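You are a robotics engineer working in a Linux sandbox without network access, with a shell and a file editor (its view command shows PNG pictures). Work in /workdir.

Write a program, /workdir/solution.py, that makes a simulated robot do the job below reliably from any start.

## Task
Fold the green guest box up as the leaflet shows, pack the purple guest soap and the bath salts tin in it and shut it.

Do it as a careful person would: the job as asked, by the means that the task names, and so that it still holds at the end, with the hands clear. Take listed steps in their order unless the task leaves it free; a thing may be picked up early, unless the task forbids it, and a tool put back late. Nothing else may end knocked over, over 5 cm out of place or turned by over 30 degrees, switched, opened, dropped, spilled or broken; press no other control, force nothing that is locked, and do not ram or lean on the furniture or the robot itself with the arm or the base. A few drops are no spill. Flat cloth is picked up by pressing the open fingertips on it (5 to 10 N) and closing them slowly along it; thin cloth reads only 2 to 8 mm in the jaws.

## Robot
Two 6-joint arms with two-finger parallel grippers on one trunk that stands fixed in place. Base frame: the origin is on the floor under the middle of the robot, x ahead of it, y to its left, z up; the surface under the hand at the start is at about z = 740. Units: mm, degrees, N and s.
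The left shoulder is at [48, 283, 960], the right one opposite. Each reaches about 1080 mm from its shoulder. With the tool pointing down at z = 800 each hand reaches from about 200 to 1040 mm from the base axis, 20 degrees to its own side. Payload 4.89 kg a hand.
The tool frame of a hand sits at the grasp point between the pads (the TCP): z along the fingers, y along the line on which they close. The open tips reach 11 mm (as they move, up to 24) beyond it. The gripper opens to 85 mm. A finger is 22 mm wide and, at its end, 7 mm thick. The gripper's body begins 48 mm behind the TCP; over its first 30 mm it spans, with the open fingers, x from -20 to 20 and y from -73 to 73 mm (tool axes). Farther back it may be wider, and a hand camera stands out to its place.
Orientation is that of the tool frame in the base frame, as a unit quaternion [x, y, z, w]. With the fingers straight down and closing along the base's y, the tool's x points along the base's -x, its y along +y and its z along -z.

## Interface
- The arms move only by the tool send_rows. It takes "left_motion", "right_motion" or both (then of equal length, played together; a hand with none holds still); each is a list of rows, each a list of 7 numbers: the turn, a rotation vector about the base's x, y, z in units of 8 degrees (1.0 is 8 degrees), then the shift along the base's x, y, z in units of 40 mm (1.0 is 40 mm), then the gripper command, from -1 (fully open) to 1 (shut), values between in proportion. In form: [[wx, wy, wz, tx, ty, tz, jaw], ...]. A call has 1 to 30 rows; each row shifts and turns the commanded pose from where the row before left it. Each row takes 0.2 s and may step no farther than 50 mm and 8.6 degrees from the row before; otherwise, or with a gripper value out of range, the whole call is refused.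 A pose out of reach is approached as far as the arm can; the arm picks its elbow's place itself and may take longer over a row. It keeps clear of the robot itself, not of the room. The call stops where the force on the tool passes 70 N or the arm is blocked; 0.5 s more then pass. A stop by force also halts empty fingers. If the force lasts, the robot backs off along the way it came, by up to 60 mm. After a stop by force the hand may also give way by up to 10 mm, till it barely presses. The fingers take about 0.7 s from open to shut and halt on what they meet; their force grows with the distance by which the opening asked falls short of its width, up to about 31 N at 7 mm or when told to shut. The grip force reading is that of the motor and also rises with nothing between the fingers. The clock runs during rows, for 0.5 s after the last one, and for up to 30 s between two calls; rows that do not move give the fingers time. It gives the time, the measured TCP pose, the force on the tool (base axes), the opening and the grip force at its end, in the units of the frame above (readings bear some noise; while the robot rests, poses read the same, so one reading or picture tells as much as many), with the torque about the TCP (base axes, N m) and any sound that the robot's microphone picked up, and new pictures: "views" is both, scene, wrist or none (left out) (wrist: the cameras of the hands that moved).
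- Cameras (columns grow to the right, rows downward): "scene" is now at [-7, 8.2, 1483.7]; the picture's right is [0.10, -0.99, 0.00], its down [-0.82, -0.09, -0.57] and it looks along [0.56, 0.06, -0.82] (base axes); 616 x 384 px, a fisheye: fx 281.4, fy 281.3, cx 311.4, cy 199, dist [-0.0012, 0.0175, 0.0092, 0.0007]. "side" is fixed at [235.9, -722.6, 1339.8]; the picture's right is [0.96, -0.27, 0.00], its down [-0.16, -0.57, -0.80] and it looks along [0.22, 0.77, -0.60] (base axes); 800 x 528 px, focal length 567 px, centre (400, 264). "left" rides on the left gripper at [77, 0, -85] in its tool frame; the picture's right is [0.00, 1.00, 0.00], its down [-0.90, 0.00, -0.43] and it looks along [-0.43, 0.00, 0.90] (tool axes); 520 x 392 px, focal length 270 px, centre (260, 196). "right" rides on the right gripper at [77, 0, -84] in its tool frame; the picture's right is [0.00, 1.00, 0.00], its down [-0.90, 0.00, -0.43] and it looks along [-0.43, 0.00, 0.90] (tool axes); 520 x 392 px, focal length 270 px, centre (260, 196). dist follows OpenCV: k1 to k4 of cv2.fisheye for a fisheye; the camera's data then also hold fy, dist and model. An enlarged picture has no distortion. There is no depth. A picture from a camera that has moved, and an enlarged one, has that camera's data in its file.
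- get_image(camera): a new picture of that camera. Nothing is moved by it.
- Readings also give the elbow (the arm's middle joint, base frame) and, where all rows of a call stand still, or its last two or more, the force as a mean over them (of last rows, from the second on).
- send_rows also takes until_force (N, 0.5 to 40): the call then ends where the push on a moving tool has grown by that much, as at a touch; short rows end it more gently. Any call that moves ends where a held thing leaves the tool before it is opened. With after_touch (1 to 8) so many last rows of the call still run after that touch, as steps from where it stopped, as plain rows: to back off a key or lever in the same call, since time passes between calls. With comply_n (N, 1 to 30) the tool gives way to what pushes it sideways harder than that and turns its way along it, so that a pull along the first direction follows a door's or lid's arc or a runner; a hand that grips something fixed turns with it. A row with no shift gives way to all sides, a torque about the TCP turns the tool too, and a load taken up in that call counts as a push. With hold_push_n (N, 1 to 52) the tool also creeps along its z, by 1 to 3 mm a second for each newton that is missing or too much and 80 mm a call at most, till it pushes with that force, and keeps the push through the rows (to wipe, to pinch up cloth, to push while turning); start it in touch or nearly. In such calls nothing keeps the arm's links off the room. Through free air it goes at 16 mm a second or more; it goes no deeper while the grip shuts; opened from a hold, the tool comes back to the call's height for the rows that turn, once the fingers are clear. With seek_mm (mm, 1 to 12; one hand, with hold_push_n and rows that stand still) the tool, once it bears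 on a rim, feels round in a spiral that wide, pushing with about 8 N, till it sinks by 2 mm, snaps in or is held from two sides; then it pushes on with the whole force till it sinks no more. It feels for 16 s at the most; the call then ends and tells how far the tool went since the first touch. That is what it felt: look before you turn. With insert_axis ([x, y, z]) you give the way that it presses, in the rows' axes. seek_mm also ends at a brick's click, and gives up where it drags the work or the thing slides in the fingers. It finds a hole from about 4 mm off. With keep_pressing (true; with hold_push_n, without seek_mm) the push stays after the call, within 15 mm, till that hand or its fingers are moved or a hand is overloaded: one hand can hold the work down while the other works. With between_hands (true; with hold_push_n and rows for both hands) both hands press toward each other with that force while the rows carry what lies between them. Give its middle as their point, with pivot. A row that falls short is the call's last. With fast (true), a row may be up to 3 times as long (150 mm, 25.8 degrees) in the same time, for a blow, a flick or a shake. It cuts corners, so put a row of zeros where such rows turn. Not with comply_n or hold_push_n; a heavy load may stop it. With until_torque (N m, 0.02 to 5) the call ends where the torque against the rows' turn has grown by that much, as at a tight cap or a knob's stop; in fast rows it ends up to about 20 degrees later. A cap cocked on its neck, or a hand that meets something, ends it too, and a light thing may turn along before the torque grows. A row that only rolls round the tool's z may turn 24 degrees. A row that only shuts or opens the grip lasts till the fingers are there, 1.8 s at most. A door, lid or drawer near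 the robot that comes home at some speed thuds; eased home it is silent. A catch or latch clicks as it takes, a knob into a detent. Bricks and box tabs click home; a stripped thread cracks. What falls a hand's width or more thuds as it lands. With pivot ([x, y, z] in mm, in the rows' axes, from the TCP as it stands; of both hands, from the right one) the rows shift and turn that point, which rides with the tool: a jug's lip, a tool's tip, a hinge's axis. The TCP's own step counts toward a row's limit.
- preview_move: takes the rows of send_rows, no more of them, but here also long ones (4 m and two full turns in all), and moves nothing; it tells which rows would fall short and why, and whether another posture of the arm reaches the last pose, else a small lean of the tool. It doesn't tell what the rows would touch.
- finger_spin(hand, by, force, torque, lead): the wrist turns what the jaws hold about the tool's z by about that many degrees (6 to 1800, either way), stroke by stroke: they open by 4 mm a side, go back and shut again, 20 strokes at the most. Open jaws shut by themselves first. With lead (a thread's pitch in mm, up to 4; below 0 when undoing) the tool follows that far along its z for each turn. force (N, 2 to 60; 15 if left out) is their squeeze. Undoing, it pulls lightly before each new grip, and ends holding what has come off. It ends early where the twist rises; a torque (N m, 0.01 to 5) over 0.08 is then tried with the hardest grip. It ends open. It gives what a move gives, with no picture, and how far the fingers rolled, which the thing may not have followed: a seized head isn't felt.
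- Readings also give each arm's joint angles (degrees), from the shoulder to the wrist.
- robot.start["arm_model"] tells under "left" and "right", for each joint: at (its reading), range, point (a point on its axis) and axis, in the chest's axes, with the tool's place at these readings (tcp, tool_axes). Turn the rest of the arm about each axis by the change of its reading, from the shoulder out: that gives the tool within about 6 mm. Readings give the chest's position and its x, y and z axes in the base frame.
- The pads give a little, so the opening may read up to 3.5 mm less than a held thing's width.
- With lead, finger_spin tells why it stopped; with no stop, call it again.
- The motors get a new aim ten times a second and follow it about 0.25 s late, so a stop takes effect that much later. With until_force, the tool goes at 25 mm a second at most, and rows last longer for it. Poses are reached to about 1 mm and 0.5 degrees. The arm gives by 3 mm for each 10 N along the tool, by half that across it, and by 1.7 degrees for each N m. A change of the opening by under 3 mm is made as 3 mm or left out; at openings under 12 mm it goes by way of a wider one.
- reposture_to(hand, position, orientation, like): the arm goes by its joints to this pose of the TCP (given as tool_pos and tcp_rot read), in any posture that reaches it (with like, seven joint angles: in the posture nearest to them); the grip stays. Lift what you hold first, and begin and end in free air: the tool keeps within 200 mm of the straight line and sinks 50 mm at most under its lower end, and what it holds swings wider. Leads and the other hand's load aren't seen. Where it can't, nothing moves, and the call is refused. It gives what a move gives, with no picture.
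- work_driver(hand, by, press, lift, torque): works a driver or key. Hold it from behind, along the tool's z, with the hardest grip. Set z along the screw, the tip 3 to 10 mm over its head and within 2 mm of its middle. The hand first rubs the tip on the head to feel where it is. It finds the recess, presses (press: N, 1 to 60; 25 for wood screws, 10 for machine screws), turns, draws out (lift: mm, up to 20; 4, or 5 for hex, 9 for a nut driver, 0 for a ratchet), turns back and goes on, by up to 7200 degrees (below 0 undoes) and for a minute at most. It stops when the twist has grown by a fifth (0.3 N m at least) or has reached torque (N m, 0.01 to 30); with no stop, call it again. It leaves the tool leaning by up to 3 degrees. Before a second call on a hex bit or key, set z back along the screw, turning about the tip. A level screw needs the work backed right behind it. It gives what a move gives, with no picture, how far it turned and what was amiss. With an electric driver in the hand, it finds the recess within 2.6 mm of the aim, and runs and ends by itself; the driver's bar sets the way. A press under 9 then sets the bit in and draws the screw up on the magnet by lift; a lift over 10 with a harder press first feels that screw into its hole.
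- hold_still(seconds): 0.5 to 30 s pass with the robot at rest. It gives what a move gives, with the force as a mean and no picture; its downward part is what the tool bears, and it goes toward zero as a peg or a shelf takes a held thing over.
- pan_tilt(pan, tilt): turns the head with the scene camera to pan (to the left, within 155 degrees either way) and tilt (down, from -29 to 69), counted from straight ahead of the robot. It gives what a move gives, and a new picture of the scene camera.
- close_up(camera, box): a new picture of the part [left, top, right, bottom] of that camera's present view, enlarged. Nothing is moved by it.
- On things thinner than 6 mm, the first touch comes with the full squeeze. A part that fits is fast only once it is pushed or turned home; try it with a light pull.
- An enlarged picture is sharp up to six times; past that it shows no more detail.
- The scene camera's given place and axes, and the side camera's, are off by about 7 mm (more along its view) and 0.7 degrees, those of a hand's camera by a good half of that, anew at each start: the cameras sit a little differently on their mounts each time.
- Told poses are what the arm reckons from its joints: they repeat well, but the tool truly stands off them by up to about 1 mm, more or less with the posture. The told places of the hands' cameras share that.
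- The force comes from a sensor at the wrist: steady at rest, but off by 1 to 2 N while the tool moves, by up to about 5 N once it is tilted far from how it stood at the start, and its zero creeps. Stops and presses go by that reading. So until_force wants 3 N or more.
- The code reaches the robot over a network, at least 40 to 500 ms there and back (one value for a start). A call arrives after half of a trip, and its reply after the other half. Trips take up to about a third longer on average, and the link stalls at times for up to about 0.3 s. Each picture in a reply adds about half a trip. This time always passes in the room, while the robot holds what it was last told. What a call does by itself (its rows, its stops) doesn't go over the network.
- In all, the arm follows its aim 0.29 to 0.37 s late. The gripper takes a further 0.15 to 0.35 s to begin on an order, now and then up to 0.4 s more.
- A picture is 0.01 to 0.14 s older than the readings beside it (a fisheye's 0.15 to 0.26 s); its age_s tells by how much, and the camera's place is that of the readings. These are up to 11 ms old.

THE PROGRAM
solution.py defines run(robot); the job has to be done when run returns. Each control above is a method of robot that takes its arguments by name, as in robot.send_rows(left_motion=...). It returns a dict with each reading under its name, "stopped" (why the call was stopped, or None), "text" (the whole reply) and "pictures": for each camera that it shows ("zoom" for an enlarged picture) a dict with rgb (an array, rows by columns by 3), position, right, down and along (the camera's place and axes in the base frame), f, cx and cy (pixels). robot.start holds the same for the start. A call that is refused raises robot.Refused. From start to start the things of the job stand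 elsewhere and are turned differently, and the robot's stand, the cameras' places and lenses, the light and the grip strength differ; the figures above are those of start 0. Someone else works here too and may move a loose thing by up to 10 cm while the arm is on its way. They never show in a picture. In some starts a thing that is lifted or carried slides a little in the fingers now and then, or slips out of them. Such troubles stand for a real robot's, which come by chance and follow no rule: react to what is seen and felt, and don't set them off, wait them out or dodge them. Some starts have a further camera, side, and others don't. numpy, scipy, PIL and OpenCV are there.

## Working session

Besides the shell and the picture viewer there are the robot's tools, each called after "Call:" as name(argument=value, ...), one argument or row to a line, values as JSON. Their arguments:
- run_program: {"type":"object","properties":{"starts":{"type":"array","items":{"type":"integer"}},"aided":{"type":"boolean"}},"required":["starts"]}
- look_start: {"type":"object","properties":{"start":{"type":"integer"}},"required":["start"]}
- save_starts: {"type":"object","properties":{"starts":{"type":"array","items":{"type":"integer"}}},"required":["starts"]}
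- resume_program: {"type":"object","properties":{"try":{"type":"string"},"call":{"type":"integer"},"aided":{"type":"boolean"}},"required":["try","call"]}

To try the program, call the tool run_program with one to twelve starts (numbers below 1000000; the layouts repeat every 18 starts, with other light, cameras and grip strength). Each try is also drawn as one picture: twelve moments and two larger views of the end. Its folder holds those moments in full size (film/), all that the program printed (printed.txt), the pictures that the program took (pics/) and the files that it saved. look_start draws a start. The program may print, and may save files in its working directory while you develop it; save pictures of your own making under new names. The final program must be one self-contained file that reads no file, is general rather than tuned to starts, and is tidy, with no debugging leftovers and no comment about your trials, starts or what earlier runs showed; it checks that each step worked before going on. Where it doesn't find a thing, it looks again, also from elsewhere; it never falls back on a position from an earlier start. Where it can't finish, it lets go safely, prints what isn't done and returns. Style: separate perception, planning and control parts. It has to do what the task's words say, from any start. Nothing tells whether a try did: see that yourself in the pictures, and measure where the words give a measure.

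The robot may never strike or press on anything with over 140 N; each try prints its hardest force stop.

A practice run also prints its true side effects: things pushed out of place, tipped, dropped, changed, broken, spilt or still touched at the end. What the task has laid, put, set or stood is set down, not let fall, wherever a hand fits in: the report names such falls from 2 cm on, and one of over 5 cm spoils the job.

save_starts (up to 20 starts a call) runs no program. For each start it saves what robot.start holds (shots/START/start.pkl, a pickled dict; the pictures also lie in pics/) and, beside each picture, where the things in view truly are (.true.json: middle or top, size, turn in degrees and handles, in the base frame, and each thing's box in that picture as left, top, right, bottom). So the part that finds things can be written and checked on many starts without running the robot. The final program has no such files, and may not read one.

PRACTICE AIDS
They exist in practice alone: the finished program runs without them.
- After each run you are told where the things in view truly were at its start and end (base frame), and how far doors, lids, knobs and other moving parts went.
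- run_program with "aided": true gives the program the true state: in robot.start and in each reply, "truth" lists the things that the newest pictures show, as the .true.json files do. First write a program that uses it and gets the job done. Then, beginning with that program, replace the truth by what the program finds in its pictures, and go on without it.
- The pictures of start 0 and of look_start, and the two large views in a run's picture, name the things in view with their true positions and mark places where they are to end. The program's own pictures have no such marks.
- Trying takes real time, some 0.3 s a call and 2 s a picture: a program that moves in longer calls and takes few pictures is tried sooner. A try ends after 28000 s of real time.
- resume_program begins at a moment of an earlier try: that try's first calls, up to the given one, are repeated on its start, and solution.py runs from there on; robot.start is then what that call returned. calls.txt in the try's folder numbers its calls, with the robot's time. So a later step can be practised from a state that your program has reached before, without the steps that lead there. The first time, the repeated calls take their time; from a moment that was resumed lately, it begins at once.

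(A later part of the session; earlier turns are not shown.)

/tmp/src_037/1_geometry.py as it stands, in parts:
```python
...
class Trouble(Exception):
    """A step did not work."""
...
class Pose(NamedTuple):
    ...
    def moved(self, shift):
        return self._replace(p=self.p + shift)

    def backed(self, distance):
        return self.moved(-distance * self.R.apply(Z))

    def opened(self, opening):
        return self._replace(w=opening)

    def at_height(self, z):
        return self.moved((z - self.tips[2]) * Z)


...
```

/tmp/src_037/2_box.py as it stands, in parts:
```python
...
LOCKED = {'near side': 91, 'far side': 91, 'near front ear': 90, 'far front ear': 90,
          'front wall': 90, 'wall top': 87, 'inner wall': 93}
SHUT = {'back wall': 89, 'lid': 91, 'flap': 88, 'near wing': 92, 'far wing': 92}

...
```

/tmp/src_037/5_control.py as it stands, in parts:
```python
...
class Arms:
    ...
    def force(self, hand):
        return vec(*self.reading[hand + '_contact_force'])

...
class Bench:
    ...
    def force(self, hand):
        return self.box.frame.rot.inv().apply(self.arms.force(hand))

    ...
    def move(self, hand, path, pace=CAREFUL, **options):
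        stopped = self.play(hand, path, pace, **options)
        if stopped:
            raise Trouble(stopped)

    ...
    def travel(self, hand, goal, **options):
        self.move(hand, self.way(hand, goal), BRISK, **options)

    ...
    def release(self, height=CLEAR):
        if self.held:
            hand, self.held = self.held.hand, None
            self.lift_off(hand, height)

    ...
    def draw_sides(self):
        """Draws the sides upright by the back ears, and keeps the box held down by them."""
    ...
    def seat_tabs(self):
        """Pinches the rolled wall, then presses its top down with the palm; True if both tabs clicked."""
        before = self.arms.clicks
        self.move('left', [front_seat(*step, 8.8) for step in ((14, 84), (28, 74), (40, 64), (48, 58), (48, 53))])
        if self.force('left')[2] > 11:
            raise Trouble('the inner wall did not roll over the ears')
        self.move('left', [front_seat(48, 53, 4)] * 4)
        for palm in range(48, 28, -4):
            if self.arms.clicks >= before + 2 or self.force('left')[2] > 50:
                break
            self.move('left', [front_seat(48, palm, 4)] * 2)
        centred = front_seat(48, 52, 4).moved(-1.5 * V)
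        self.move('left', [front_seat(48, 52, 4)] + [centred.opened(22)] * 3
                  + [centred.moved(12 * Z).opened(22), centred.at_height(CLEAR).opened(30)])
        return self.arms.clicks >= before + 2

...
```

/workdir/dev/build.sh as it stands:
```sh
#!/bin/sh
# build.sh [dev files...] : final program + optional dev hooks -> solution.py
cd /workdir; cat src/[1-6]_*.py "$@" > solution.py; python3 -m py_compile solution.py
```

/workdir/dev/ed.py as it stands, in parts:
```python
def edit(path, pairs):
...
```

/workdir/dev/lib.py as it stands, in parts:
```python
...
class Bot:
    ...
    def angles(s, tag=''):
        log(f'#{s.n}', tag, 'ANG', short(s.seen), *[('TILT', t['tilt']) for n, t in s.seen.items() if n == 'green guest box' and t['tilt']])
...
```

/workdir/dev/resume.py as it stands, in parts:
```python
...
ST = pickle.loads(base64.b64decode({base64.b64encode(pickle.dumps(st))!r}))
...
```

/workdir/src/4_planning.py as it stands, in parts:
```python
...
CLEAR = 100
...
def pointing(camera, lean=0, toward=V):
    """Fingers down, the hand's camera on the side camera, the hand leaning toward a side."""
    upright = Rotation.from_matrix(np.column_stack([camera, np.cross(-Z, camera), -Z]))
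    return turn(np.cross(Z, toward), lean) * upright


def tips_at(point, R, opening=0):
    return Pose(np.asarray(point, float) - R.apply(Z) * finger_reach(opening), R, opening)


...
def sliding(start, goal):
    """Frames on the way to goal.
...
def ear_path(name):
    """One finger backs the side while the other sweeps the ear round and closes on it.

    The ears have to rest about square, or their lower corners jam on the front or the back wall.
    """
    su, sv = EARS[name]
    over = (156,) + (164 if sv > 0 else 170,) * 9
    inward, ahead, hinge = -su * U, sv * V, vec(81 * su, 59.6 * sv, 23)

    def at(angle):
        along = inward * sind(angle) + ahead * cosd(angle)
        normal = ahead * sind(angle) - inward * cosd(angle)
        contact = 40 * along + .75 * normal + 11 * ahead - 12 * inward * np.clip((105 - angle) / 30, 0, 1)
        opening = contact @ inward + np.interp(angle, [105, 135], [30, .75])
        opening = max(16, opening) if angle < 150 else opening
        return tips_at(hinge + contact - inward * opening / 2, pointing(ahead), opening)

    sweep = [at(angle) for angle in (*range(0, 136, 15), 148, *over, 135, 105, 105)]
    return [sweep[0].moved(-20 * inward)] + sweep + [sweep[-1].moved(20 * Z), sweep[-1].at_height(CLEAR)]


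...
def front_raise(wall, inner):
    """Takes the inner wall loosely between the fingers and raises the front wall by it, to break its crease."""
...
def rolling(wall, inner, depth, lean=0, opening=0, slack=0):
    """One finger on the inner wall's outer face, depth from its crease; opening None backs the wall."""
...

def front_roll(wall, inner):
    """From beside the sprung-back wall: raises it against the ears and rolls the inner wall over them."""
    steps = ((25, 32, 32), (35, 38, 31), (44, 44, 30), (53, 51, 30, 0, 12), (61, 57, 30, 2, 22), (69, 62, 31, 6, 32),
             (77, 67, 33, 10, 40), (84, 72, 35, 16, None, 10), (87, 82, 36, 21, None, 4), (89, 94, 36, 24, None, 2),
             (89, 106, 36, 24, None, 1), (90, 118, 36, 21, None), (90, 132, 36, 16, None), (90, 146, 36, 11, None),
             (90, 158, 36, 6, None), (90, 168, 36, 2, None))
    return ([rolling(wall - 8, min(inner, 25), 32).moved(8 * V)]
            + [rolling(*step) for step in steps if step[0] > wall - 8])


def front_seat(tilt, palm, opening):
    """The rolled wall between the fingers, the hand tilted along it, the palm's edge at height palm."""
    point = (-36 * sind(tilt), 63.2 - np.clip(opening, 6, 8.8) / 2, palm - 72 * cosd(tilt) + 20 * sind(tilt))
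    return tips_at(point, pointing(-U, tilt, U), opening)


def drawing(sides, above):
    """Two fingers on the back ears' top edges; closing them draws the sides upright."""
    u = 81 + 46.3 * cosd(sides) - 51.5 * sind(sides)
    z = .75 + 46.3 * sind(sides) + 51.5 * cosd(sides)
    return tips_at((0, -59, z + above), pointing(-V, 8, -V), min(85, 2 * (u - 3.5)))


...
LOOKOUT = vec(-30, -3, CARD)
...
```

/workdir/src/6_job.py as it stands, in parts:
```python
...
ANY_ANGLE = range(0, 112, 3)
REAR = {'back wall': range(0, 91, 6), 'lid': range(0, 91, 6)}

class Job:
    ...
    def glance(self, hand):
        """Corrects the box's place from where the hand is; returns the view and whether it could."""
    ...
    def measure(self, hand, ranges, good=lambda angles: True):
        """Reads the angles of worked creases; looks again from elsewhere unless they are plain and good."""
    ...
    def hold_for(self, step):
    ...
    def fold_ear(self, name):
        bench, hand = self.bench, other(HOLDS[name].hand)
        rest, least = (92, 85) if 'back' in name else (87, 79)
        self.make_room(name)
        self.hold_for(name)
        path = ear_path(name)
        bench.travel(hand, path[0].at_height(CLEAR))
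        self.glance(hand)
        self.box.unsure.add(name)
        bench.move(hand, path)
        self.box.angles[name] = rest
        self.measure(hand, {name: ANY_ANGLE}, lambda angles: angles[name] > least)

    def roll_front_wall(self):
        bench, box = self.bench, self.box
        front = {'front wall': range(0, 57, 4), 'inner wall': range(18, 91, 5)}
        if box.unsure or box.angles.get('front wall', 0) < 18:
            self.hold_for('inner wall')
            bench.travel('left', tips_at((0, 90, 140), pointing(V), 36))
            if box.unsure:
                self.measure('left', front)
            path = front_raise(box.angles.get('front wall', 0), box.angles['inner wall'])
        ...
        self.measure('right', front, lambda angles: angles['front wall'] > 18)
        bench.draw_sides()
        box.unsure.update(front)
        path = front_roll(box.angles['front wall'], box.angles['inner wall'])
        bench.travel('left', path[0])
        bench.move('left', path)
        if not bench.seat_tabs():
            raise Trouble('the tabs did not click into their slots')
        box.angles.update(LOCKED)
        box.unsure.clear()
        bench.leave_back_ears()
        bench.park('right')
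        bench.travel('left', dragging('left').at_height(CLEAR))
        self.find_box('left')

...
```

```bash
cd /workdir; python3 - <<'E'
exec(open('dev/ed.py').read())
edit('4_planning.py',[
("(164 if sv > 0 else 170,)","(162 if sv > 0 else 170,)"),
(("def front_roll(wall, inner):","def front_seat("),
'''def front_roll(wall, inner):
    """From beside the sprung-back wall: raises it against the ears and rolls the inner wall over them."""
    steps = ((25, 32, 32), (35, 38, 31), (44, 44, 30), (53, 51, 30, 0, 12), (61, 57, 30, 2, 22), (69, 62, 31, 6, 32),
             (77, 67, 33, 10, 40), (84, 72, 35, 16, None, 10), (87, 82, 36, 21, None, 4), (89, 94, 36, 24, None, 2),
             (89, 106, 36, 24, None, 1), (90, 118, 36, 21, None), (90, 132, 36, 16, None), (90, 146, 36, 11, None),
             (90, 158, 36, 6, None), (90, 168, 36, 2, None))
    if inner < 65:
        return ([rolling(wall - 8, min(inner, 25), 32).moved(8 * V)]
                + [rolling(*step) for step in steps if step[0] > wall - 8])
    # An inner wall that leans in already is taken between the fingers together with the front wall.
    around = rolling(wall, inner - 12, 36, 45, None, 10)
    return ([around.backed(40), around]
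            + [rolling(angle, inner, 36, lean, None, 3) for angle, lean in np.linspace((wall, 45), (89, 24), 6)]
            + [rolling(*step) for step in steps if step[1] > max(inner, 90)])


'''),
])
edit('5_control.py',[
(("        for palm in range(48, 28, -4):","        centred = front_seat"),
'''        palm = 52
        for opening in (4,) * 8 + (9, 4, 4) * 2:
            if self.arms.clicks >= before + 2:
                break
            palm -= np.clip((58 - self.force('left')[2]) / 2.8, 0, 4)
            self.move('left', [front_seat(48, palm, 4).opened(opening)] * 3)
'''),
])
edit('6_job.py',[
("else (87, 79)","else (89, 80)"),
("""REAR = {""","""FRONT = {'front wall': range(0, 57, 4), 'inner wall': range(18, 91, 5)}
REAR = {"""),
(("    def roll_front_wall(self):","        box.angles.update(LOCKED)"),
'''    def raise_front_wall(self):
        """Breaks the front wall's crease, unless it rests well off the table already."""
        bench, box = self.bench, self.box
        self.hold_for('inner wall')
        bench.travel('left', tips_at((0, 90, 140), pointing(V), 36))
        if box.unsure:
            self.measure('left', FRONT)
        if box.angles.get('front wall', 0) < 37:
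            path = front_raise(box.angles.get('front wall', 0), box.angles['inner wall'])
            bench.travel('left', path[0].at_height(CLEAR))
            self.glance('left')
            box.unsure.update(FRONT)
            bench.move('left', path)
            box.angles['front wall'] = 42
        bench.travel('left', tips_at((0, 200, CLEAR + 10), pointing(-U)))
        bench.release()

    def roll_front_wall(self):
        bench, box = self.bench, self.box
        self.raise_front_wall()
        bench.travel('right', drawing(72, CLEAR - 50))
        self.measure('right', FRONT, lambda angles: angles['front wall'] > 25)
        bench.draw_sides()
        box.unsure.update(FRONT)
        path = front_roll(box.angles['front wall'], box.angles['inner wall'] + box.angles.get('wall top', 0))
        bench.travel('left', path[0])
        bench.move('left', path)
        if not bench.seat_tabs():
            box.angles.update(UNLOCKED)
            raise Trouble('the tabs did not click into their slots')
'''),
])
edit('2_box.py',[
("SHUT = {","UNLOCKED = {'near side': 77, 'far side': 77, 'front wall': 51, 'wall top': 36, 'inner wall': 70}\nSHUT = {"),
])
E
cat > dev/e21.py <<'E'

NSTEPS = 1
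PROBE = ('seat_tabs', 'roll_front_wall', 'draw_sides')
ST['angles'].update(UNLOCKED); ST['unsure'] = set(FRONT)
E
python3 dev/resume.py 037_start31 116 dev/e21.py
```

```text
roll_front_wall  {'near side': 73, 'far side': 74, 'near back ear': 95, 'far back ear': 92, 'near front ear': 92, 'far front ear': 91, 'inner wall': 23, 'front wall': 47} {'front wall', 'inner wall'} []
```

Call:
resume_program(
  try="037_start31",
  call=116,
  aided=true,
)

```text
start 31: the program ran to its end; ended at 356 s after 39 calls; force stops 0; side effects: none; picture: runs/038_start31/film.png
truly, at the start (base frame, mm): green guest box middle [401.0, -231.0, 741.0], turned 173.0 degrees; purple guest soap middle [523.0, 93.0, 754.0], turned 128.0 degrees; green guest box inside top [401.0, -232.0, 742.0], turned 173.0 degrees; bath salts tin middle [443.0, 39.0, 754.0], turned 117.0 degrees; guest box leaflet middle [726.0, -344.0, 873.0], turned -100.0 degrees; red soap tray middle [483.0, 66.0, 745.0], turned 125.0 degrees; green guest box left back ear middle [498.0, -331.0, 741.0], turned to 0.0 degrees (shut 90.0, open 0.0); green guest box left lid wing middle [477.0, -419.0, 741.0], turned to 0.0 degrees (shut 90.0, open 0.0); green guest box inner wall middle [419.0, -84.0, 741.0], turned to -0.0 degrees (shut 90.0, open 0.0); green guest box left side middle [509.0, -244.0, 741.0], turned to -0.0 degrees (shut 90.0, open 0.0); green guest box wall top middle [416.0, -113.0, 741.0], turned to -0.0 degrees (shut 90.0, open 0.0); green guest box left front ear middle [519.0, -155.0, 741.0], turned to -0.0 degrees (shut 90.0, open 0.0); green guest box front wall middle [412.0, -142.0, 741.0], turned to -0.0 degrees (shut 90.0, open 0.0); green guest box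 back wall middle [391.0, -319.0, 741.0], turned to -0.0 degrees (shut 90.0, open 0.0); green guest box lid middle [380.0, -404.0, 741.0], turned to -0.0 degrees (shut 90.0, open 0.0); green guest box lid flap middle [371.0, -485.0, 741.0], turned to -0.0 degrees (shut 90.0, open 0.0)
truly, at the end (base frame, mm): green guest box middle [468.0, -253.0, 741.0], turned 174.0 degrees; purple guest soap middle [523.0, 93.0, 754.0], turned 128.0 degrees; green guest box inside top [468.0, -254.0, 742.0], turned 174.0 degrees; bath salts tin middle [443.0, 39.0, 754.0], turned 117.0 degrees; green guest box lid flap middle [442.0, -508.0, 741.0], turned to 0.0 degrees (shut 90.0, open 0.0); green guest box lid middle [450.0, -427.0, 741.0], turned to -0.0 degrees (shut 90.0, open 0.0); green guest box right lid wing middle [353.0, -420.0, 741.0], turned to 0.0 degrees (shut 90.0, open 0.0); green guest box left lid wing middle [547.0, -440.0, 741.0], turned to 0.3 degrees (shut 90.0, open 0.0); green guest box back wall middle [459.0, -342.0, 741.0], turned to 0.0 degrees (shut 90.0, open 0.0); green guest box right back ear middle [411.0, -304.0, 767.0], turned to 95.9 degrees (shut 90.0, open 0.0); green guest box left back ear middle [513.0, -316.0, 767.0], turned to 93.2 degrees (shut 90.0, open 0.0); green guest box right side middle [388.0, -245.0, 768.0], turned to 91.4 degrees (shut 90.0, open 0.0); green guest box left side middle [548.0, -261.0, 768.0], turned to 91.4 degrees (shut 90.0, open 0.0); red soap tray middle [483.0, 66.0, 745.0], turned 125.0 degrees; guest box leaflet middle [726.0, -344.0, 873.0], turned -100.0 degrees; green guest box wall top middle [474.0, -193.0, 795.0], turned to 89.5 degrees (shut 90.0, open 0.0)
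truly, parts that move: green guest box left back ear turns from 90 (shut) to 0 (open) degrees: 0 at the start, -0.2 to 106.6 on the way, 93.2 at the end; green guest box left lid wing turns from 90 (shut) to 0 (open) degrees: 0 at the start, 0 to 0.3 on the way, 0.3 at the end; green guest box inner wall turns from 90 (shut) to 0 (open) degrees: -0 at the start, -0 to 132.1 on the way, 89.7 at the end; green guest box left side turns from 90 (shut) to 0 (open) degrees: -0 at the start, -0 to 91.6 on the way, 91.4 at the end; green guest box wall top turns from 90 (shut) to 0 (open) degrees: -0 at the start, -0.6 to 91.3 on the way, 89.5 at the end; green guest box left front ear turns from 90 (shut) to 0 (open) degrees: -0 at the start, -0.2 to 164 on the way, 89.6 at the end; green guest box front wall turns from 90 (shut) to 0 (open) degrees: -0 at the start, -0 to 90.5 on the way, 89.5 at the end; green guest box back wall turns from 90 (shut) to 0 (open) degrees: -0 at the start, -0 to 0.3 on the way, 0 at the end
The box is folded, packed and shut.
```

```bash
cd /workdir; cut -c1-230 runs/038*/log.txt | sed 's/left_mean force.*\] |/|/' | head -60
```

```text
#116 == roll_front_wall  t0
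  #117 hold_for t275 R(0.6 -2.8 99.6) e(0.7 -0.4 -0.4) F(1 1 -0) w24.2 
#118 LOC err(1.5 -0.2 0) truemoved(-3.6 0.2 2.3) FBE=92 FFE=90 FS=77 FW=51 IW=70 NBE=96 NFE=90 NS=77 WT=36 0.3s
  #119 press t277 R(0.2 -2.0 19.3) e(0.2 0.6 0.4) F(1 1 -0) w24.2 T-0.11 
  #120 press t279 R(0.6 -1.9 7.0) e(0.6 0.6 9.9) F(-3 3 31) w25.4 T-0.41 
  #121 raise_front_wall t283 L(0.8 91.4 139.1) e(0.7 1.4 -0.9) F(0 0 0) w35.9 
#122 LOC err(1.8 -0.3 0.4) truemoved(-1.5 0.2 0.0) FBE=92 FFE=90 FS=76 FW=51 IW=70 NBE=96 NFE=90 NS=76 WT=36 0.3s
#122 RANGE front wall 50 true 50.9 inner wall 70 true 70.5 6.9s
  #123 raise_front_wall t293 L(0.1 199.1 110.3) e(0.2 -0.8 0.3) F(0 -0 1) w0.0 
  #124 lift_off t295 R(-0.2 -2.4 99.9) e(-0.1 0.2 0) F(2 1 -1) w28.1 
  #125 roll_front_wall t297 R(0.3 -58.4 110.6) e(0.2 0.6 -0.1) F(1 1 -0) w85.0 
#126 LOC err(1.2 0.4 -0.1) truemoved(-1.4 0.0 -0.3) FBE=92 FFE=90 FS=76 FW=51 IW=70 NBE=96 NFE=90 NS=76 WT=36 0.2s
#126 RANGE front wall 52 true 50.9 inner wall 71 true 70.5 7.4s
  #127 draw_sides t306 R(0.5 -59.2 68.8) e(0.5 -0.3 0.1) F(1 1 -0) w85.0  | FBE=92 FFE=90 FS=76 FW=51 IW=70 NBE=96 NFE=90 NS=76 WT=36 (-1.2 -0.4 0.2)
  #129 draw_sides t315 R(0.9 -59.3 41.9) e(0.8 -0.4 2.7) F(1 1 9) w48.4  | FBE=94 FFE=90 FS=92 FW=51 IW=70 NBE=96 NFE=90 NS=92 WT=36 (-1.0 -0.3 0.2)
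  #131 roll_front_wall t318 L(-0.6 112.1 79.7) e(-0.6 -0.9 0.3) F(-1 0 0) w48.0 
  #132 roll_front_wall t323 L(-0.8 55.0 23.4) e(-0.7 -1.8 0.1) F(-0 -1 1) w11.7  | FBE=98 FFE=90 FS=92 FW=90 IW=118 NBE=100 NFE=90 NS=92 WT=56 (-0.8 -4.9 -0.3)
  #134 seat_tabs t326 L(-27.2 57.3 19.9) e(-0.4 -1.2 0.2) F(1 -1 -1) w9.0  | FBE=96 FFE=90 FS=92 FW=90 IW=122 NBE=99 NFE=90 NS=92 WT=57 (-1.8 -3.6 0.6)
  #136 seat_tabs t329 L(-27.4 58.7 19.2) e(-0.7 -1.4 -0.4) F(1 -0 -2) w6.2  | FBE=95 FFE=90 FS=92 FW=90 IW=122 NBE=98 NFE=90 NS=92 WT=57 (-1.8 -1.7 0.2)
  #138 seat_tabs t331 L(-27.5 58.8 19.0) e(-0.6 -1.4 4.3) F(-0 1 10) w6.2  | FBE=95 FFE=90 FS=92 FW=90 IW=122 NBE=98 NFE=90 NS=92 WT=58 (-1.8 -1.7 0.2)
  #140 seat_tabs t333 L(-27.3 58.6 17.7) e(-0.4 -1.5 7.0) F(-2 1 17) w6.2  | FBE=95 FFE=90 FS=92 FW=90 IW=117 NBE=98 NFE=90 NS=92 WT=62 (-1.8 -1.7 0.2)
  #142 seat_tabs t335 L(-27.0 58.3 16.5) e(-0.3 -1.8 9.9) F(-4 3 24) w6.2  | FBE=95 FFE=90 FS=92 FW=90 IW=110 NBE=98 NFE=90 NS=92 WT=70 (-1.8 -1.7 0.2)
  #144 seat_tabs t337 L(-26.4 58.4 15.3) e(0.2 -1.8 12.9) F(-7 5 33) w6.2  | FBE=95 FFE=90 FS=92 FW=90 IW=106 NBE=98 NFE=90 NS=92 WT=74 (-1.8 -1.8 0.2)
  #146 seat_tabs t339 L(-25.7 58.3 13.0) e(0.5 -1.9 15.0) F(-9 4 38) w6.2  left_mean force: [-8.86, 7.27, 40.22] right_mean force: [1.45, 0.32, 4.82] heard: click, click | FBE=95 FFE=90 FS=91 FW=90 IW=89 NBE=98 NFE=90 NS=91 WT=91 
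  #148 seat_tabs t341 L(-27.0 57.2 100.6) e(-0.7 -1.3 0.1) F(0 1 -2) w29.6  | FBE=94 FFE=90 FS=91 FW=90 IW=90 NBE=97 NFE=90 NS=92 WT=90 (-1.8 -1.5 0.5)
  #150 leave_back_ears t344 R(-0.4 -48.0 44.6) e(-0.3 -0.1 0.7) F(-0 0 2) w46.8 
  #151 lift_off t345 R(-0.6 -48.0 99.7) e(-0.5 0.0 -0.3) F(0 1 -1) w53.0 
  #152 park t348 R(-7.8 -291.2 249.8) e(0 0.3 -0.2) F(0 0 -0) w0.0 
  #153 roll_front_wall t352 L(-0.6 -0.7 100.4) e(-0.6 -0.7 0.3) F(-0 -1 0) w76.4 
#154 LOC err(1.2 0.4 0.2) truemoved(-1.3 -2.1 0.4) FBE=93 FFE=90 FS=91 FW=90 IW=90 NBE=96 NFE=90 NS=91 WT=90 0.3s
  #155 park t356 L(-97.7 586.2 249.9) e(-1.0 0.3 -0.1) F(-0 -0 0) w0.0 
```

```bash
cd /workdir; dev/build.sh dev/hook.py; rm -rf /tmp/src_039; cp -r src /tmp/src_039
```

```text
(no output)
```

Call:
run_program(
  starts=[36,49,20,22],
  aided=true,
)

```text
start 36: the program ran to its end; ended at 432 s after 213 calls; force stops 0; side effects: none; picture: runs/039_start36/film.png
truly, at the start (base frame, mm): green guest box middle [439.0, -79.0, 741.0], turned 179.0 degrees; purple guest soap middle [494.0, 216.0, 754.0], turned 87.0 degrees; green guest box inside top [439.0, -81.0, 742.0], turned 179.0 degrees; bath salts tin middle [398.0, 226.0, 754.0], turned 76.0 degrees; guest box leaflet middle [719.0, -43.0, 873.0], turned -77.0 degrees; green guest box left lid wing middle [533.0, -260.0, 741.0], turned to 0.0 degrees (shut 90.0, open 0.0); green guest box left back ear middle [545.0, -170.0, 741.0], turned to 0.0 degrees (shut 90.0, open 0.0); green guest box left side middle [547.0, -82.0, 741.0], turned to -0.0 degrees (shut 90.0, open 0.0); green guest box lid middle [435.0, -254.0, 741.0], turned to -0.0 degrees (shut 90.0, open 0.0); red soap tray middle [446.0, 221.0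, 745.0], turned 84.0 degrees; green guest box back wall middle [437.0, -169.0, 741.0], turned to -0.0 degrees (shut 90.0, open 0.0); green guest box lid flap middle [433.0, -335.0, 741.0], turned to -0.0 degrees (shut 90.0, open 0.0); green guest box left front ear middle [549.0, 7.0, 741.0], turned to -0.0 degrees (shut 90.0, open 0.0); green guest box right lid wing middle [337.0, -255.0, 741.0], turned to 0.0 degrees (shut 90.0, open 0.0); green guest box inner wall middle [443.0, 68.0, 741.0], turned to -0.0 degrees (shut 90.0, open 0.0); green guest box right back ear middle [330.0, -165.0, 741.0], turned to 0.0 degrees (shut 90.0, open 0.0)
truly, at the end (base frame, mm): green guest box middle [454.0, -193.0, 741.0], turned -167.0 degrees; purple guest soap middle [430.0, -203.0, 751.0], turned 12.0 degrees; green guest box inside top [455.0, -194.0, 742.0], turned -167.0 degrees; bath salts tin middle [494.0, -187.0, 752.0], turned 76.0 degrees; red soap tray middle [446.0, 221.0, 745.0], turned 84.0 degrees; green guest box right back ear middle [418.0, -263.0, 767.0], turned to 89.9 degrees (shut 90.0, open 0.0); green guest box back wall middle [469.0, -255.0, 768.0], turned to 87.8 degrees (shut 90.0, open 0.0); green guest box left back ear middle [518.0, -240.0, 767.0], turned to 90.1 degrees (shut 90.0, open 0.0); green guest box lid middle [456.0, -199.0, 794.0], turned to 93.2 degrees (shut 90.0, open 0.0); green guest box right lid wing middle [381.0, -213.0, 774.0], turned to 95.0 degrees (shut 90.0, open 0.0); green guest box right side middle [376.0, -212.0, 768.0], turned to 91.3 degrees (shut 90.0, open 0.0); green guest box left lid wing middle [529.0, -179.0, 774.0], turned to 95.1 degrees (shut 90.0, open 0.0)
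truly, parts that move: green guest box left lid wing turns from 90 (shut) to 0 (open) degrees: 0 at the start, 0 to 95.5 on the way, 95.1 at the end; green guest box left back ear turns from 90 (shut) to 0 (open) degrees: 0 at the start, -0.6 to 170.7 on the way, 90.1 at the end; green guest box left side turns from 90 (shut) to 0 (open) degrees: -0 at the start, -0 to 91.6 on the way, 91.3 at the end; green guest box lid turns from 90 (shut) to 0 (open) degrees: -0 at the start, -0.2 to 93.3 on the way, 93.2 at the end; green guest box back wall turns from 90 (shut) to 0 (open) degrees: -0 at the start, -0 to 87.8 on the way, 87.8 at the end; green guest box lid flap turns from 90 (shut) to 0 (open) degrees: -0 at the start, -0 to 105.7 on the way, 86.7 at the end; green guest box left front ear turns from 90 (shut) to 0 (open) degrees: -0 at the start, -0.5 to 90.1 on the way, 89.6 at the end; green guest box right lid wing turns from 90 (shut) to 0 (open) degrees: 0 at the start, 0 to 95.5 on the way, 95 at the end
The box is folded, packed and shut.

start 49: the program ran to its end; ended at 543 s after 246 calls; force stops 0; side effects: none; picture: runs/039_start49/film.png
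truly, at the start (base frame, mm): green guest box middle [401.0, -231.0, 741.0], turned 173.0 degrees; purple guest soap middle [523.0, 93.0, 754.0], turned 128.0 degrees; green guest box inside top [401.0, -232.0, 742.0], turned 173.0 degrees; bath salts tin middle [443.0, 39.0, 754.0], turned 117.0 degrees; guest box leaflet middle [726.0, -344.0, 873.0], turned -100.0 degrees; green guest box left lid wing middle [477.0, -419.0, 741.0], turned to 0.0 degrees (shut 90.0, open 0.0); green guest box left back ear middle [498.0, -331.0, 741.0], turned to 0.0 degrees (shut 90.0, open 0.0); red soap tray middle [483.0, 66.0, 745.0], turned 125.0 degrees; green guest box left side middle [509.0, -244.0, 741.0], turned to -0.0 degrees (shut 90.0, open 0.0); green guest box lid middle [380.0, -404.0, 741.0], turned to -0.0 degrees (shut 90.0, open 0.0); green guest box back wall middle [391.0, -319.0, 741.0], turned to -0.0 degrees (shut 90.0, open 0.0); green guest box lid flap middle [371.0, -485.0, 741.0], turned to -0.0 degrees (shut 90.0, open 0.0); green guest box left front ear middle [519.0, -155.0, 741.0], turned to -0.0 degrees (shut 90.0, open 0.0); green guest box right lid wing middle [283.0, -395.0, 741.0], turned to 0.0 degrees (shut 90.0, open 0.0); green guest box right back ear middle [284.0, -306.0, 741.0], turned to 0.0 degrees (shut 90.0, open 0.0); green guest box front wall middle [412.0, -142.0, 741.0], turned to -0.0 degrees (shut 90.0, open 0.0)
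truly, at the end (base frame, mm): green guest box middle [399.0, -177.0, 741.0], turned -160.0 degrees; purple guest soap middle [375.0, -190.0, 751.0], turned -160.0 degrees; green guest box inside top [400.0, -178.0, 742.0], turned -160.0 degrees; bath salts tin middle [438.0, -167.0, 752.0], turned 117.0 degrees; green guest box right back ear middle [371.0, -251.0, 768.0], turned to 89.5 degrees (shut 90.0, open 0.0); red soap tray middle [483.0, 66.0, 745.0], turned 125.0 degrees; green guest box back wall middle [421.0, -236.0, 768.0], turned to 87.9 degrees (shut 90.0, open 0.0); guest box leaflet middle [726.0, -344.0, 873.0], turned -100.0 degrees; green guest box left back ear middle [468.0, -215.0, 767.0], turned to 89.8 degrees (shut 90.0, open 0.0); green guest box lid middle [401.0, -182.0, 793.0], turned to 93.6 degrees (shut 90.0, open 0.0); green guest box right lid wing middle [329.0, -206.0, 773.0], turned to 94.7 degrees (shut 90.0, open 0.0); green guest box right side middle [323.0, -205.0, 768.0], turned to 90.2 degrees (shut 90.0, open 0.0)
truly, parts that move: green guest box left lid wing turns from 90 (shut) to 0 (open) degrees: 0 at the start, 0 to 95.5 on the way, 95 at the end; green guest box left back ear turns from 90 (shut) to 0 (open) degrees: 0 at the start, -0.2 to 106.2 on the way, 89.8 at the end; green guest box left side turns from 90 (shut) to 0 (open) degrees: -0 at the start, -0 to 91.6 on the way, 91.3 at the end; green guest box lid turns from 90 (shut) to 0 (open) degrees: -0 at the start, -0.2 to 93.7 on the way, 93.6 at the end; green guest box back wall turns from 90 (shut) to 0 (open) degrees: -0 at the start, -0 to 87.9 on the way, 87.9 at the end; green guest box lid flap turns from 90 (shut) to 0 (open) degrees: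 -0 at the start, -0 to 98.6 on the way, 86.1 at the end; green guest box left front ear turns from 90 (shut) to 0 (open) degrees: -0 at the start, -0.2 to 90.7 on the way, 89.6 at the end; green guest box right lid wing turns from 90 (shut) to 0 (open) degrees: 0 at the start, 0 to 95.5 on the way, 94.7 at the end
The box is folded, packed and shut.

start 20: the program ran to its end; ended at 569 s after 220 calls; force stops 0; side effects: none; picture: runs/039_start20/film.png
truly, at the start (base frame, mm): green guest box middle [343.0, -29.0, 741.0], turned 174.0 degrees; purple guest soap middle [310.0, 232.0, 754.0], turned -38.0 degrees; green guest box inside top [343.0, -30.0, 742.0], turned 174.0 degrees; bath salts tin middle [372.0, 305.0, 754.0], turned -49.0 degrees; guest box leaflet middle [655.0, -159.0, 873.0], turned -90.0 degrees; green guest box left back ear middle [441.0, -128.0, 741.0], turned to 0.0 degrees (shut 90.0, open 0.0); green guest box left side middle [451.0, -40.0, 741.0], turned to -0.0 degrees (shut 90.0, open 0.0); green guest box left lid wing middle [422.0, -216.0, 741.0], turned to 0.0 degrees (shut 90.0, open 0.0); green guest box left front ear middle [460.0, 49.0, 741.0], turned to -0.0 degrees (shut 90.0, open 0.0); green guest box back wall middle [334.0, -117.0, 741.0], turned to -0.0 degrees (shut 90.0, open 0.0); green guest box lid middle [325.0, -202.0, 741.0], turned to -0.0 degrees (shut 90.0, open 0.0); green guest box front wall middle [353.0, 60.0, 741.0], turned to -0.0 degrees (shut 90.0, open 0.0); red soap tray middle [341.0, 269.0, 745.0], turned -41.0 degrees; green guest box wall top middle [356.0, 89.0, 741.0], turned to -0.0 degrees (shut 90.0, open 0.0); green guest box lid flap middle [317.0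, -283.0, 741.0], turned to -0.0 degrees (shut 90.0, open 0.0); green guest box inner wall middle [359.0, 118.0, 741.0], turned to -0.0 degrees (shut 90.0, open 0.0)
truly, at the end (base frame, mm): green guest box middle [363.0, 19.0, 741.0], turned -176.0 degrees; purple guest soap middle [336.0, 14.0, 751.0], turned 4.0 degrees; green guest box inside top [363.0, 18.0, 742.0], turned -176.0 degrees; bath salts tin middle [402.0, 19.0, 752.0], turned -50.0 degrees; red soap tray middle [341.0, 269.0, 745.0], turned -41.0 degrees; green guest box wall top middle [359.0, 79.0, 795.0], turned to 90.3 degrees (shut 90.0, open 0.0); green guest box left front ear middle [410.0, 83.0, 767.0], turned to 89.6 degrees (shut 90.0, open 0.0); green guest box front wall middle [358.0, 82.0, 768.0], turned to 89.5 degrees (shut 90.0, open 0.0); green guest box inner wall middle [359.0, 76.0, 768.0], turned to 89.0 degrees (shut 90.0, open 0.0); green guest box lid flap middle [359.0, 73.0, 769.0], turned to 86.1 degrees (shut 90.0, open 0.0); green guest box right front ear middle [308.0, 76.0, 767.0], turned to 89.6 degrees (shut 90.0, open 0.0); green guest box left lid wing middle [439.0, 22.0, 773.0], turned to 94.7 degrees (shut 90.0, open 0.0); green guest box lid middle [363.0, 14.0, 793.0], turned to 93.7 degrees (shut 90.0, open 0.0); green guest box left side middle [443.0, 25.0, 768.0], turned to 91.3 degrees (shut 90.0, open 0.0); green guest box right lid wing middle [287.0, 11.0, 773.0], turned to 94.6 degrees (shut 90.0, open 0.0); green guest box right side middle [283.0, 14.0, 768.0], turned to 91.3 degrees (shut 90.0, open 0.0)
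truly, parts that move: green guest box left back ear turns from 90 (shut) to 0 (open) degrees: 0 at the start, -0.2 to 104.2 on the way, 89.8 at the end; green guest box left side turns from 90 (shut) to 0 (open) degrees: -0 at the start, -0 to 91.6 on the way, 91.3 at the end; green guest box left lid wing turns from 90 (shut) to 0 (open) degrees: 0 at the start, 0 to 95.5 on the way, 94.7 at the end; green guest box left front ear turns from 90 (shut) to 0 (open) degrees: -0 at the start, -0.2 to 90.3 on the way, 89.6 at the end; green guest box back wall turns from 90 (shut) to 0 (open) degrees: -0 at the start, -0.1 to 87.9 on the way, 87.9 at the end; green guest box lid turns from 90 (shut) to 0 (open) degrees: -0 at the start, -0.2 to 93.8 on the way, 93.7 at the end; green guest box front wall turns from 90 (shut) to 0 (open) degrees: -0 at the start, -0 to 90.5 on the way, 89.5 at the end; green guest box wall top turns from 90 (shut) to 0 (open) degrees: -0 at the start, -1.4 to 91.2 on the way, 90.3 at the end
The box is folded, packed and shut.

start 22: the program ran to its end; ended at 474 s after 239 calls; force stops 0; side effects: none; picture: runs/039_start22/film.png
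truly, at the start (base frame, mm): green guest box middle [408.0, -194.0, 741.0], turned 153.0 degrees; purple guest soap middle [421.0, 201.0, 754.0], turned 149.0 degrees; green guest box inside top [407.0, -196.0, 742.0], turned 153.0 degrees; bath salts tin middle [368.0, 121.0, 754.0], turned 138.0 degrees; green guest box left back ear middle [463.0, -322.0, 741.0], turned to 0.0 degrees (shut 90.0, open 0.0); green guest box left side middle [504.0, -244.0, 741.0], turned to -0.0 degrees (shut 90.0, open 0.0); green guest box left lid wing middle [414.0, -397.0, 741.0], turned to 0.0 degrees (shut 90.0, open 0.0); red soap tray middle [394.0, 161.0, 745.0], turned 146.0 degrees; green guest box back wall middle [367.0, -274.0, 741.0], turned to -0.0 degrees (shut 90.0, open 0.0); green guest box lid middle [328.0, -350.0, 741.0], turned to -0.0 degrees (shut 90.0, open 0.0); green guest box left front ear middle [544.0, -164.0, 741.0], turned to -0.0 degrees (shut 90.0, open 0.0); green guest box inner wall middle [475.0, -63.0, 741.0], turned to -0.0 degrees (shut 90.0, open 0.0); guest box leaflet middle [719.0, -134.0, 873.0], turned -72.0 degrees; green guest box wall top middle [461.0, -89.0, 741.0], turned to -0.0 degrees (shut 90.0, open 0.0); green guest box lid flap middle [291.0, -423.0, 741.0], turned to -0.0 degrees (shut 90.0, open 0.0); green guest box front wall middle [448.0, -115.0, 741.0], turned to -0.0 degrees (shut 90.0, open 0.0)
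truly, at the end (base frame, mm): green guest box middle [436.0, -202.0, 741.0], turned -164.0 degrees; purple guest soap middle [413.0, -213.0, 751.0], turned -164.0 degrees; green guest box inside top [436.0, -203.0, 742.0], turned -164.0 degrees; bath salts tin middle [475.0, -194.0, 752.0], turned 141.0 degrees; red soap tray middle [394.0, 161.0, 745.0], turned 146.0 degrees; green guest box right back ear middle [403.0, -274.0, 767.0], turned to 90.1 degrees (shut 90.0, open 0.0); green guest box back wall middle [453.0, -263.0, 768.0], turned to 87.9 degrees (shut 90.0, open 0.0); green guest box left back ear middle [502.0, -246.0, 767.0], turned to 90.2 degrees (shut 90.0, open 0.0); green guest box lid middle [438.0, -208.0, 793.0], turned to 93.9 degrees (shut 90.0, open 0.0); green guest box right lid wing middle [364.0, -226.0, 773.0], turned to 95.0 degrees (shut 90.0, open 0.0); green guest box right side middle [359.0, -224.0, 768.0], turned to 91.3 degrees (shut 90.0, open 0.0); green guest box left lid wing middle [510.0, -185.0, 773.0], turned to 95.0 degrees (shut 90.0, open 0.0); green guest box left side middle [514.0, -181.0, 768.0], turned to 91.3 degrees (shut 90.0, open 0.0)
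truly, parts that move: green guest box left back ear turns from 90 (shut) to 0 (open) degrees: 0 at the start, -0.1 to 172 on the way, 90.2 at the end; green guest box left side turns from 90 (shut) to 0 (open) degrees: -0 at the start, -0 to 91.6 on the way, 91.3 at the end; green guest box left lid wing turns from 90 (shut) to 0 (open) degrees: 0 at the start, 0 to 95.4 on the way, 95 at the end; green guest box back wall turns from 90 (shut) to 0 (open) degrees: -0 at the start, -0.1 to 87.9 on the way, 87.9 at the end; green guest box lid turns from 90 (shut) to 0 (open) degrees: -0 at the start, -0.1 to 93.9 on the way, 93.9 at the end; green guest box left front ear turns from 90 (shut) to 0 (open) degrees: -0 at the start, -0.2 to 90.5 on the way, 89.6 at the end; green guest box inner wall turns from 90 (shut) to 0 (open) degrees: -0 at the start, -0 to 129.6 on the way, 90.3 at the end; green guest box wall top turns from 90 (shut) to 0 (open) degrees: -0 at the start, -1.2 to 90.5 on the way, 89.1 at the end
The box is folded, packed and shut.
```

```bash
cd /workdir; python3 dev/sum.py 039
```

```text
039_start20 t=523 drags=2  LF#73(inner wall) LF#80(inner wall) clickF(-8 4 52) LF#144(far wing)
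    NS73:73 FS73:73 NBE92:92 FBE92:92 NFE87:86 FFE89:89 IW27:25 FW44:45/IW29:26 NW97:95 FW-1:95 FW96:95 F51:49 BW25:25/L0:0 L93:93
    The box is folded, packed and shut.
039_start22 t=440 drags=2  MOVED#26(near side)('-7.8', '-3.9', '-13.7') LF#68(near back ear) LF#72(far back ear) clickF(-7 7 42) LF#154(flap) LF#161(flap) 
   pack tin: #200 !! Trouble the tin slipped from the fingers 
    NS73:73 FS74:73 NBE92:93 FBE94:94 NFE88:87 FFE88:88 IW27:25 FW47:46/IW23:25 NW99:95 FW-1:95 FW96:95 F48:48 BW26:27/L2:0 L93:93
    The box is folded, packed and shut.
039_start36 t=398 drags=1  LF#52(near back ear) clickF(-13 10 54) LF#141(flap) LF#148(flap)
    NS75:73 FS73:73 NBE92:92 FBE93:94 NFE88:87 FFE87:86 IW27:25 FW41:40/IW26:25 NW98:95 FW-1:95 FW96:95 F51:50 BW26:26/L-0:0 L93:93
    The box is folded, packed and shut.
039_start49 t=504 drags=4  MOVED#53(near back ear)('-17.2', '-3.7', '-1.5') LF#90(inner wall) LF#97(inner wall) clickF(-12 12 44) MOVED#136(near wing)('2.1', '-16.6', '-2.9') LF#175(flap) LF#181(flap) ERR#189[0.4, 4.2, -0.1] ERR#193[-2.5, 4.5, 0.4]
    NS73:73 FS73:73 NBE91:92 FBE92:93 NFE89:88 FFE88:87 IW28:25 FW43:41/IW22:26 NW98:95 FW-1:95 FW96:95 F51:49 BW26:27/L1:0 L92:93
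    The box is folded, packed and shut.
```

```bash
cd /workdir; for s in 36 20 49; do echo == $s; grep -B0 'seat_tabs\|draw_sides' runs/039_start$s/log.txt | sed 's/left_mean force.*\]//' | cut -c1-120; done; grep -A9 '== crease' runs/039_start49/log.txt | cut -c1-170; grep -B6 -A3 '!! Trouble' runs/039_start22/log.txt | cut -c1-250
```

```text
== 36
  #91 draw_sides t188 R(0 -59.3 68.2) e(0 -0.3 -0.5) F(0 0 1) w85.0 
  #92 draw_sides t206 R(0.9 -59.3 44.2) e(0.8 -0.4 4.8) F(-0 1 15) w49.6 
--
  #97 seat_tabs t218 L(-26.8 58.9 21.1) e(0 0.1 1.4) F(-2 -0 6) w9.7 
  #98 seat_tabs t220 L(-27.0 60.1 20.1) e(-0.2 -0.1 0.5) F(-5 -0 4) w6.8  
  #99 seat_tabs t221 L(-26.5 60.0 18.2) e(0.3 -0.1 3.6) F(-5 1 13) w6.8  
  #100 seat_tabs t222 L(-26.1 60.2 16.8) e(0.5 0.0 6.4) F(-8 4 21) w6.8  
  #101 seat_tabs t224 L(-25.9 60.0 15.4) e(0.6 -0.2 9.2) F(-8 5 29) w7.2  
  #102 seat_tabs t225 L(-25.0 60.1 13.7) e(1.2 -0.1 11.8) F(-11 7 38) w7.2  
  #103 seat_tabs t226 L(-24.5 60.0 12.8) e(1.5 -0.2 15.1) F(-12 5 42) w6.8  
  #104 seat_tabs t227 L(-24.0 60.2 10.9) e(1.7 -0.1 17.4) F(-13 10 54) w6.8   heard: click, click
  #105 seat_tabs t230 L(-26.0 58.7 100.5) e(0.2 0.1 0.1) F(-3 0 1) w29.6 
== 20
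  #90 draw_sides t238 R(0.2 -59.0 69.0) e(0.2 0.0 0.3) F(0 0 0) w85.0 
  #91 draw_sides t256 R(1.5 -58.3 42.9) e(1.3 0.5 3.9) F(1 -0 12) w47.2 
--
  #95 seat_tabs t268 L(-25.6 59.5 21.4) e(1.1 0.9 1.8) F(-0 -0 5) w8.8 
  #96 seat_tabs t271 L(-25.7 60.2 20.4) e(1.0 0.2 0.9) F(2 -3 3) w7.1  
  #97 seat_tabs t273 L(-26.2 60.2 18.9) e(0.7 0.3 4.2) F(0 -3 15) w7.1  
  #98 seat_tabs t275 L(-25.5 60.3 17.3) e(1.1 0.3 6.9) F(-4 -2 24) w7.1  
  #99 seat_tabs t277 L(-25.3 60.3 15.2) e(1.2 0.3 9.0) F(-5 2 34) w7.6  
  #100 seat_tabs t279 L(-24.7 60.3 14.1) e(1.6 0.3 12.1) F(-8 4 44) w7.6  
  #101 seat_tabs t281 L(-24.3 60.3 12.7) e(1.8 0.2 14.9) F(-8 4 52) w7.6   heard: click, click
  #102 seat_tabs t284 L(-26.4 59.3 100.6) e(-0.2 0.7 0.2) F(-1 -1 1) w29.6 
== 49
  #107 draw_sides t240 R(0.3 -59.3 68.3) e(0.4 -0.3 -0.4) F(1 0 0) w85.0 
  #108 draw_sides t254 R(0.6 -59.2 44.0) e(0.6 -0.3 4.9) F(-0 1 15) w48.1 
--
  #113 seat_tabs t266 L(-26.4 58.4 20.4) e(0.4 -0.3 0.7) F(2 -0 1) w9.7 
  #114 seat_tabs t269 L(-26.8 59.7 19.8) e(-0.1 -0.4 0.2) F(4 -0 -2) w6.9  
  #115 seat_tabs t270 L(-27.0 59.9 18.8) e(-0.2 -0.2 4.2) F(2 2 7) w6.9  
  #116 seat_tabs t272 L(-26.9 60.0 17.8) e(-0.2 -0.1 7.3) F(-0 3 15) w6.9  
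  #117 seat_tabs t274 L(-26.4 59.8 16.1) e(0.1 -0.4 9.8) F(-3 4 23) w6.9  
  #118 seat_tabs t275 L(-25.9 59.8 14.7) e(0.5 -0.4 12.6) F(-7 7 30) w7.1  
  #119 seat_tabs t276 L(-25.3 59.9 13.6) e(0.8 -0.3 15.8) F(-10 11 38) w6.9  
  #120 seat_tabs t278 L(-24.4 59.6 11.6) e(1.4 -0.7 18.0) F(-12 12 44) w6.9   heard: click, click
  #121 seat_tabs t281 L(-27.0 58.0 100.9) e(-0.8 -0.7 0.5) F(1 1 -3) w29.7 
#181 == crease_back_wall  t408
  #182 lift_off t412 L(0.3 -143.3 99.7) e(0.0 -0.7 -0.3) F(0 1 0) w36.1 
  #183 park t416 R(-95.5 -353.6 249.8) e(0.4 -0.6 -0.2) F(0 0 -1) w0.0 
  #184 hold_for t417 L(14.9 -19.7 100.7) e(-0.2 -1.0 0.6) F(1 0 0) w23.9 
#185 LOC err(-1.0 1.8 -0.2) truemoved(1.5 -0.8 -0.2) FBE=93 FFE=90 FS=91 FW=95 FW=90 IW=90 NBE=91 NFE=90 NS=90 WT=90 0.4s
  #186 press t420 L(14.6 -18.4 16.3) e(-0.3 -0.1 -0.6) F(0 0 1) w23.9 T0.02 
  #187 press t421 L(14.9 -18.6 4.8) e(-0.1 -0.2 9.8) F(-1 6 22) w24.8 T0.18 
  #188 crease_back_wall t424 R(-49.1 -303.3 88.1) e(0.8 0.1 0.2) F(1 -1 0) w36.1 
#189 LOC err(0.4 4.2 -0.1) truemoved(1.4 -2.0 0.1) FBE=93 FFE=90 FS=91 F=50 FW=90 IW=90 NBE=91 NFE=90 NS=90 NW=95 WT=90 0.3s
  #191 crease_back_wall t435 R(-50.6 -229.8 180.7) e(-0.6 -0.5 0.1) F(1 -0 -1) w40.0 
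  #195 fetch t406 L(26.4 329.7 84.7) e(0.6 0.2 -0.4) F(-0 -0 -0) w80.4 
#196 ITEM tin floor 5.0 (-2.4 0.2 -138.0) ('true', '(27.7 328.8 14.0)', 0)
  #197 pick t408 L(25.3 329.7 36.8) e(-0.2 0.1 0.2) F(-0 -0 -0) w66.5 
  #198 pick t409 L(25.3 329.6 17.0) e(-0.2 0 0.4) F(-0 -0 0) w66.5 
  #199 pick t411 L(25.2 329.6 13.1) e(-0.3 0.0 0.3) F(-0 -0 0) w49.1  left_mean force: [-0.12, -0.33, 0.3] right_mean force: [-0.44, -0.75, 0.86]
  #200 carry t412 L(11.4 247.5 71.5) e(0.0 0.0 0.0) F(-1 -0 -0) w45.6 stopped in row 6 (left hand): the held thing left the tool; the commanded pose is now the measured one stopped in row 6 (left hand): the held thing left the tool; the commanded pos
#200 !! Trouble the tin slipped from the fingers 
  #201 let_go t413 R(-99.4 -323.6 249.5) e(-0.1 -0.7 -0.5) F(1 -0 1) w0.0 
  #202 let_go t416 L(11.1 247.9 200.2) e(-0.3 0.5 0.3) F(-0 -0 -1) w59.7 
  #203 let_go t418 L(148.4 520.9 250.2) e(-0.6 -0.3 0.2) F(-1 -1 -0) w0.0 
```

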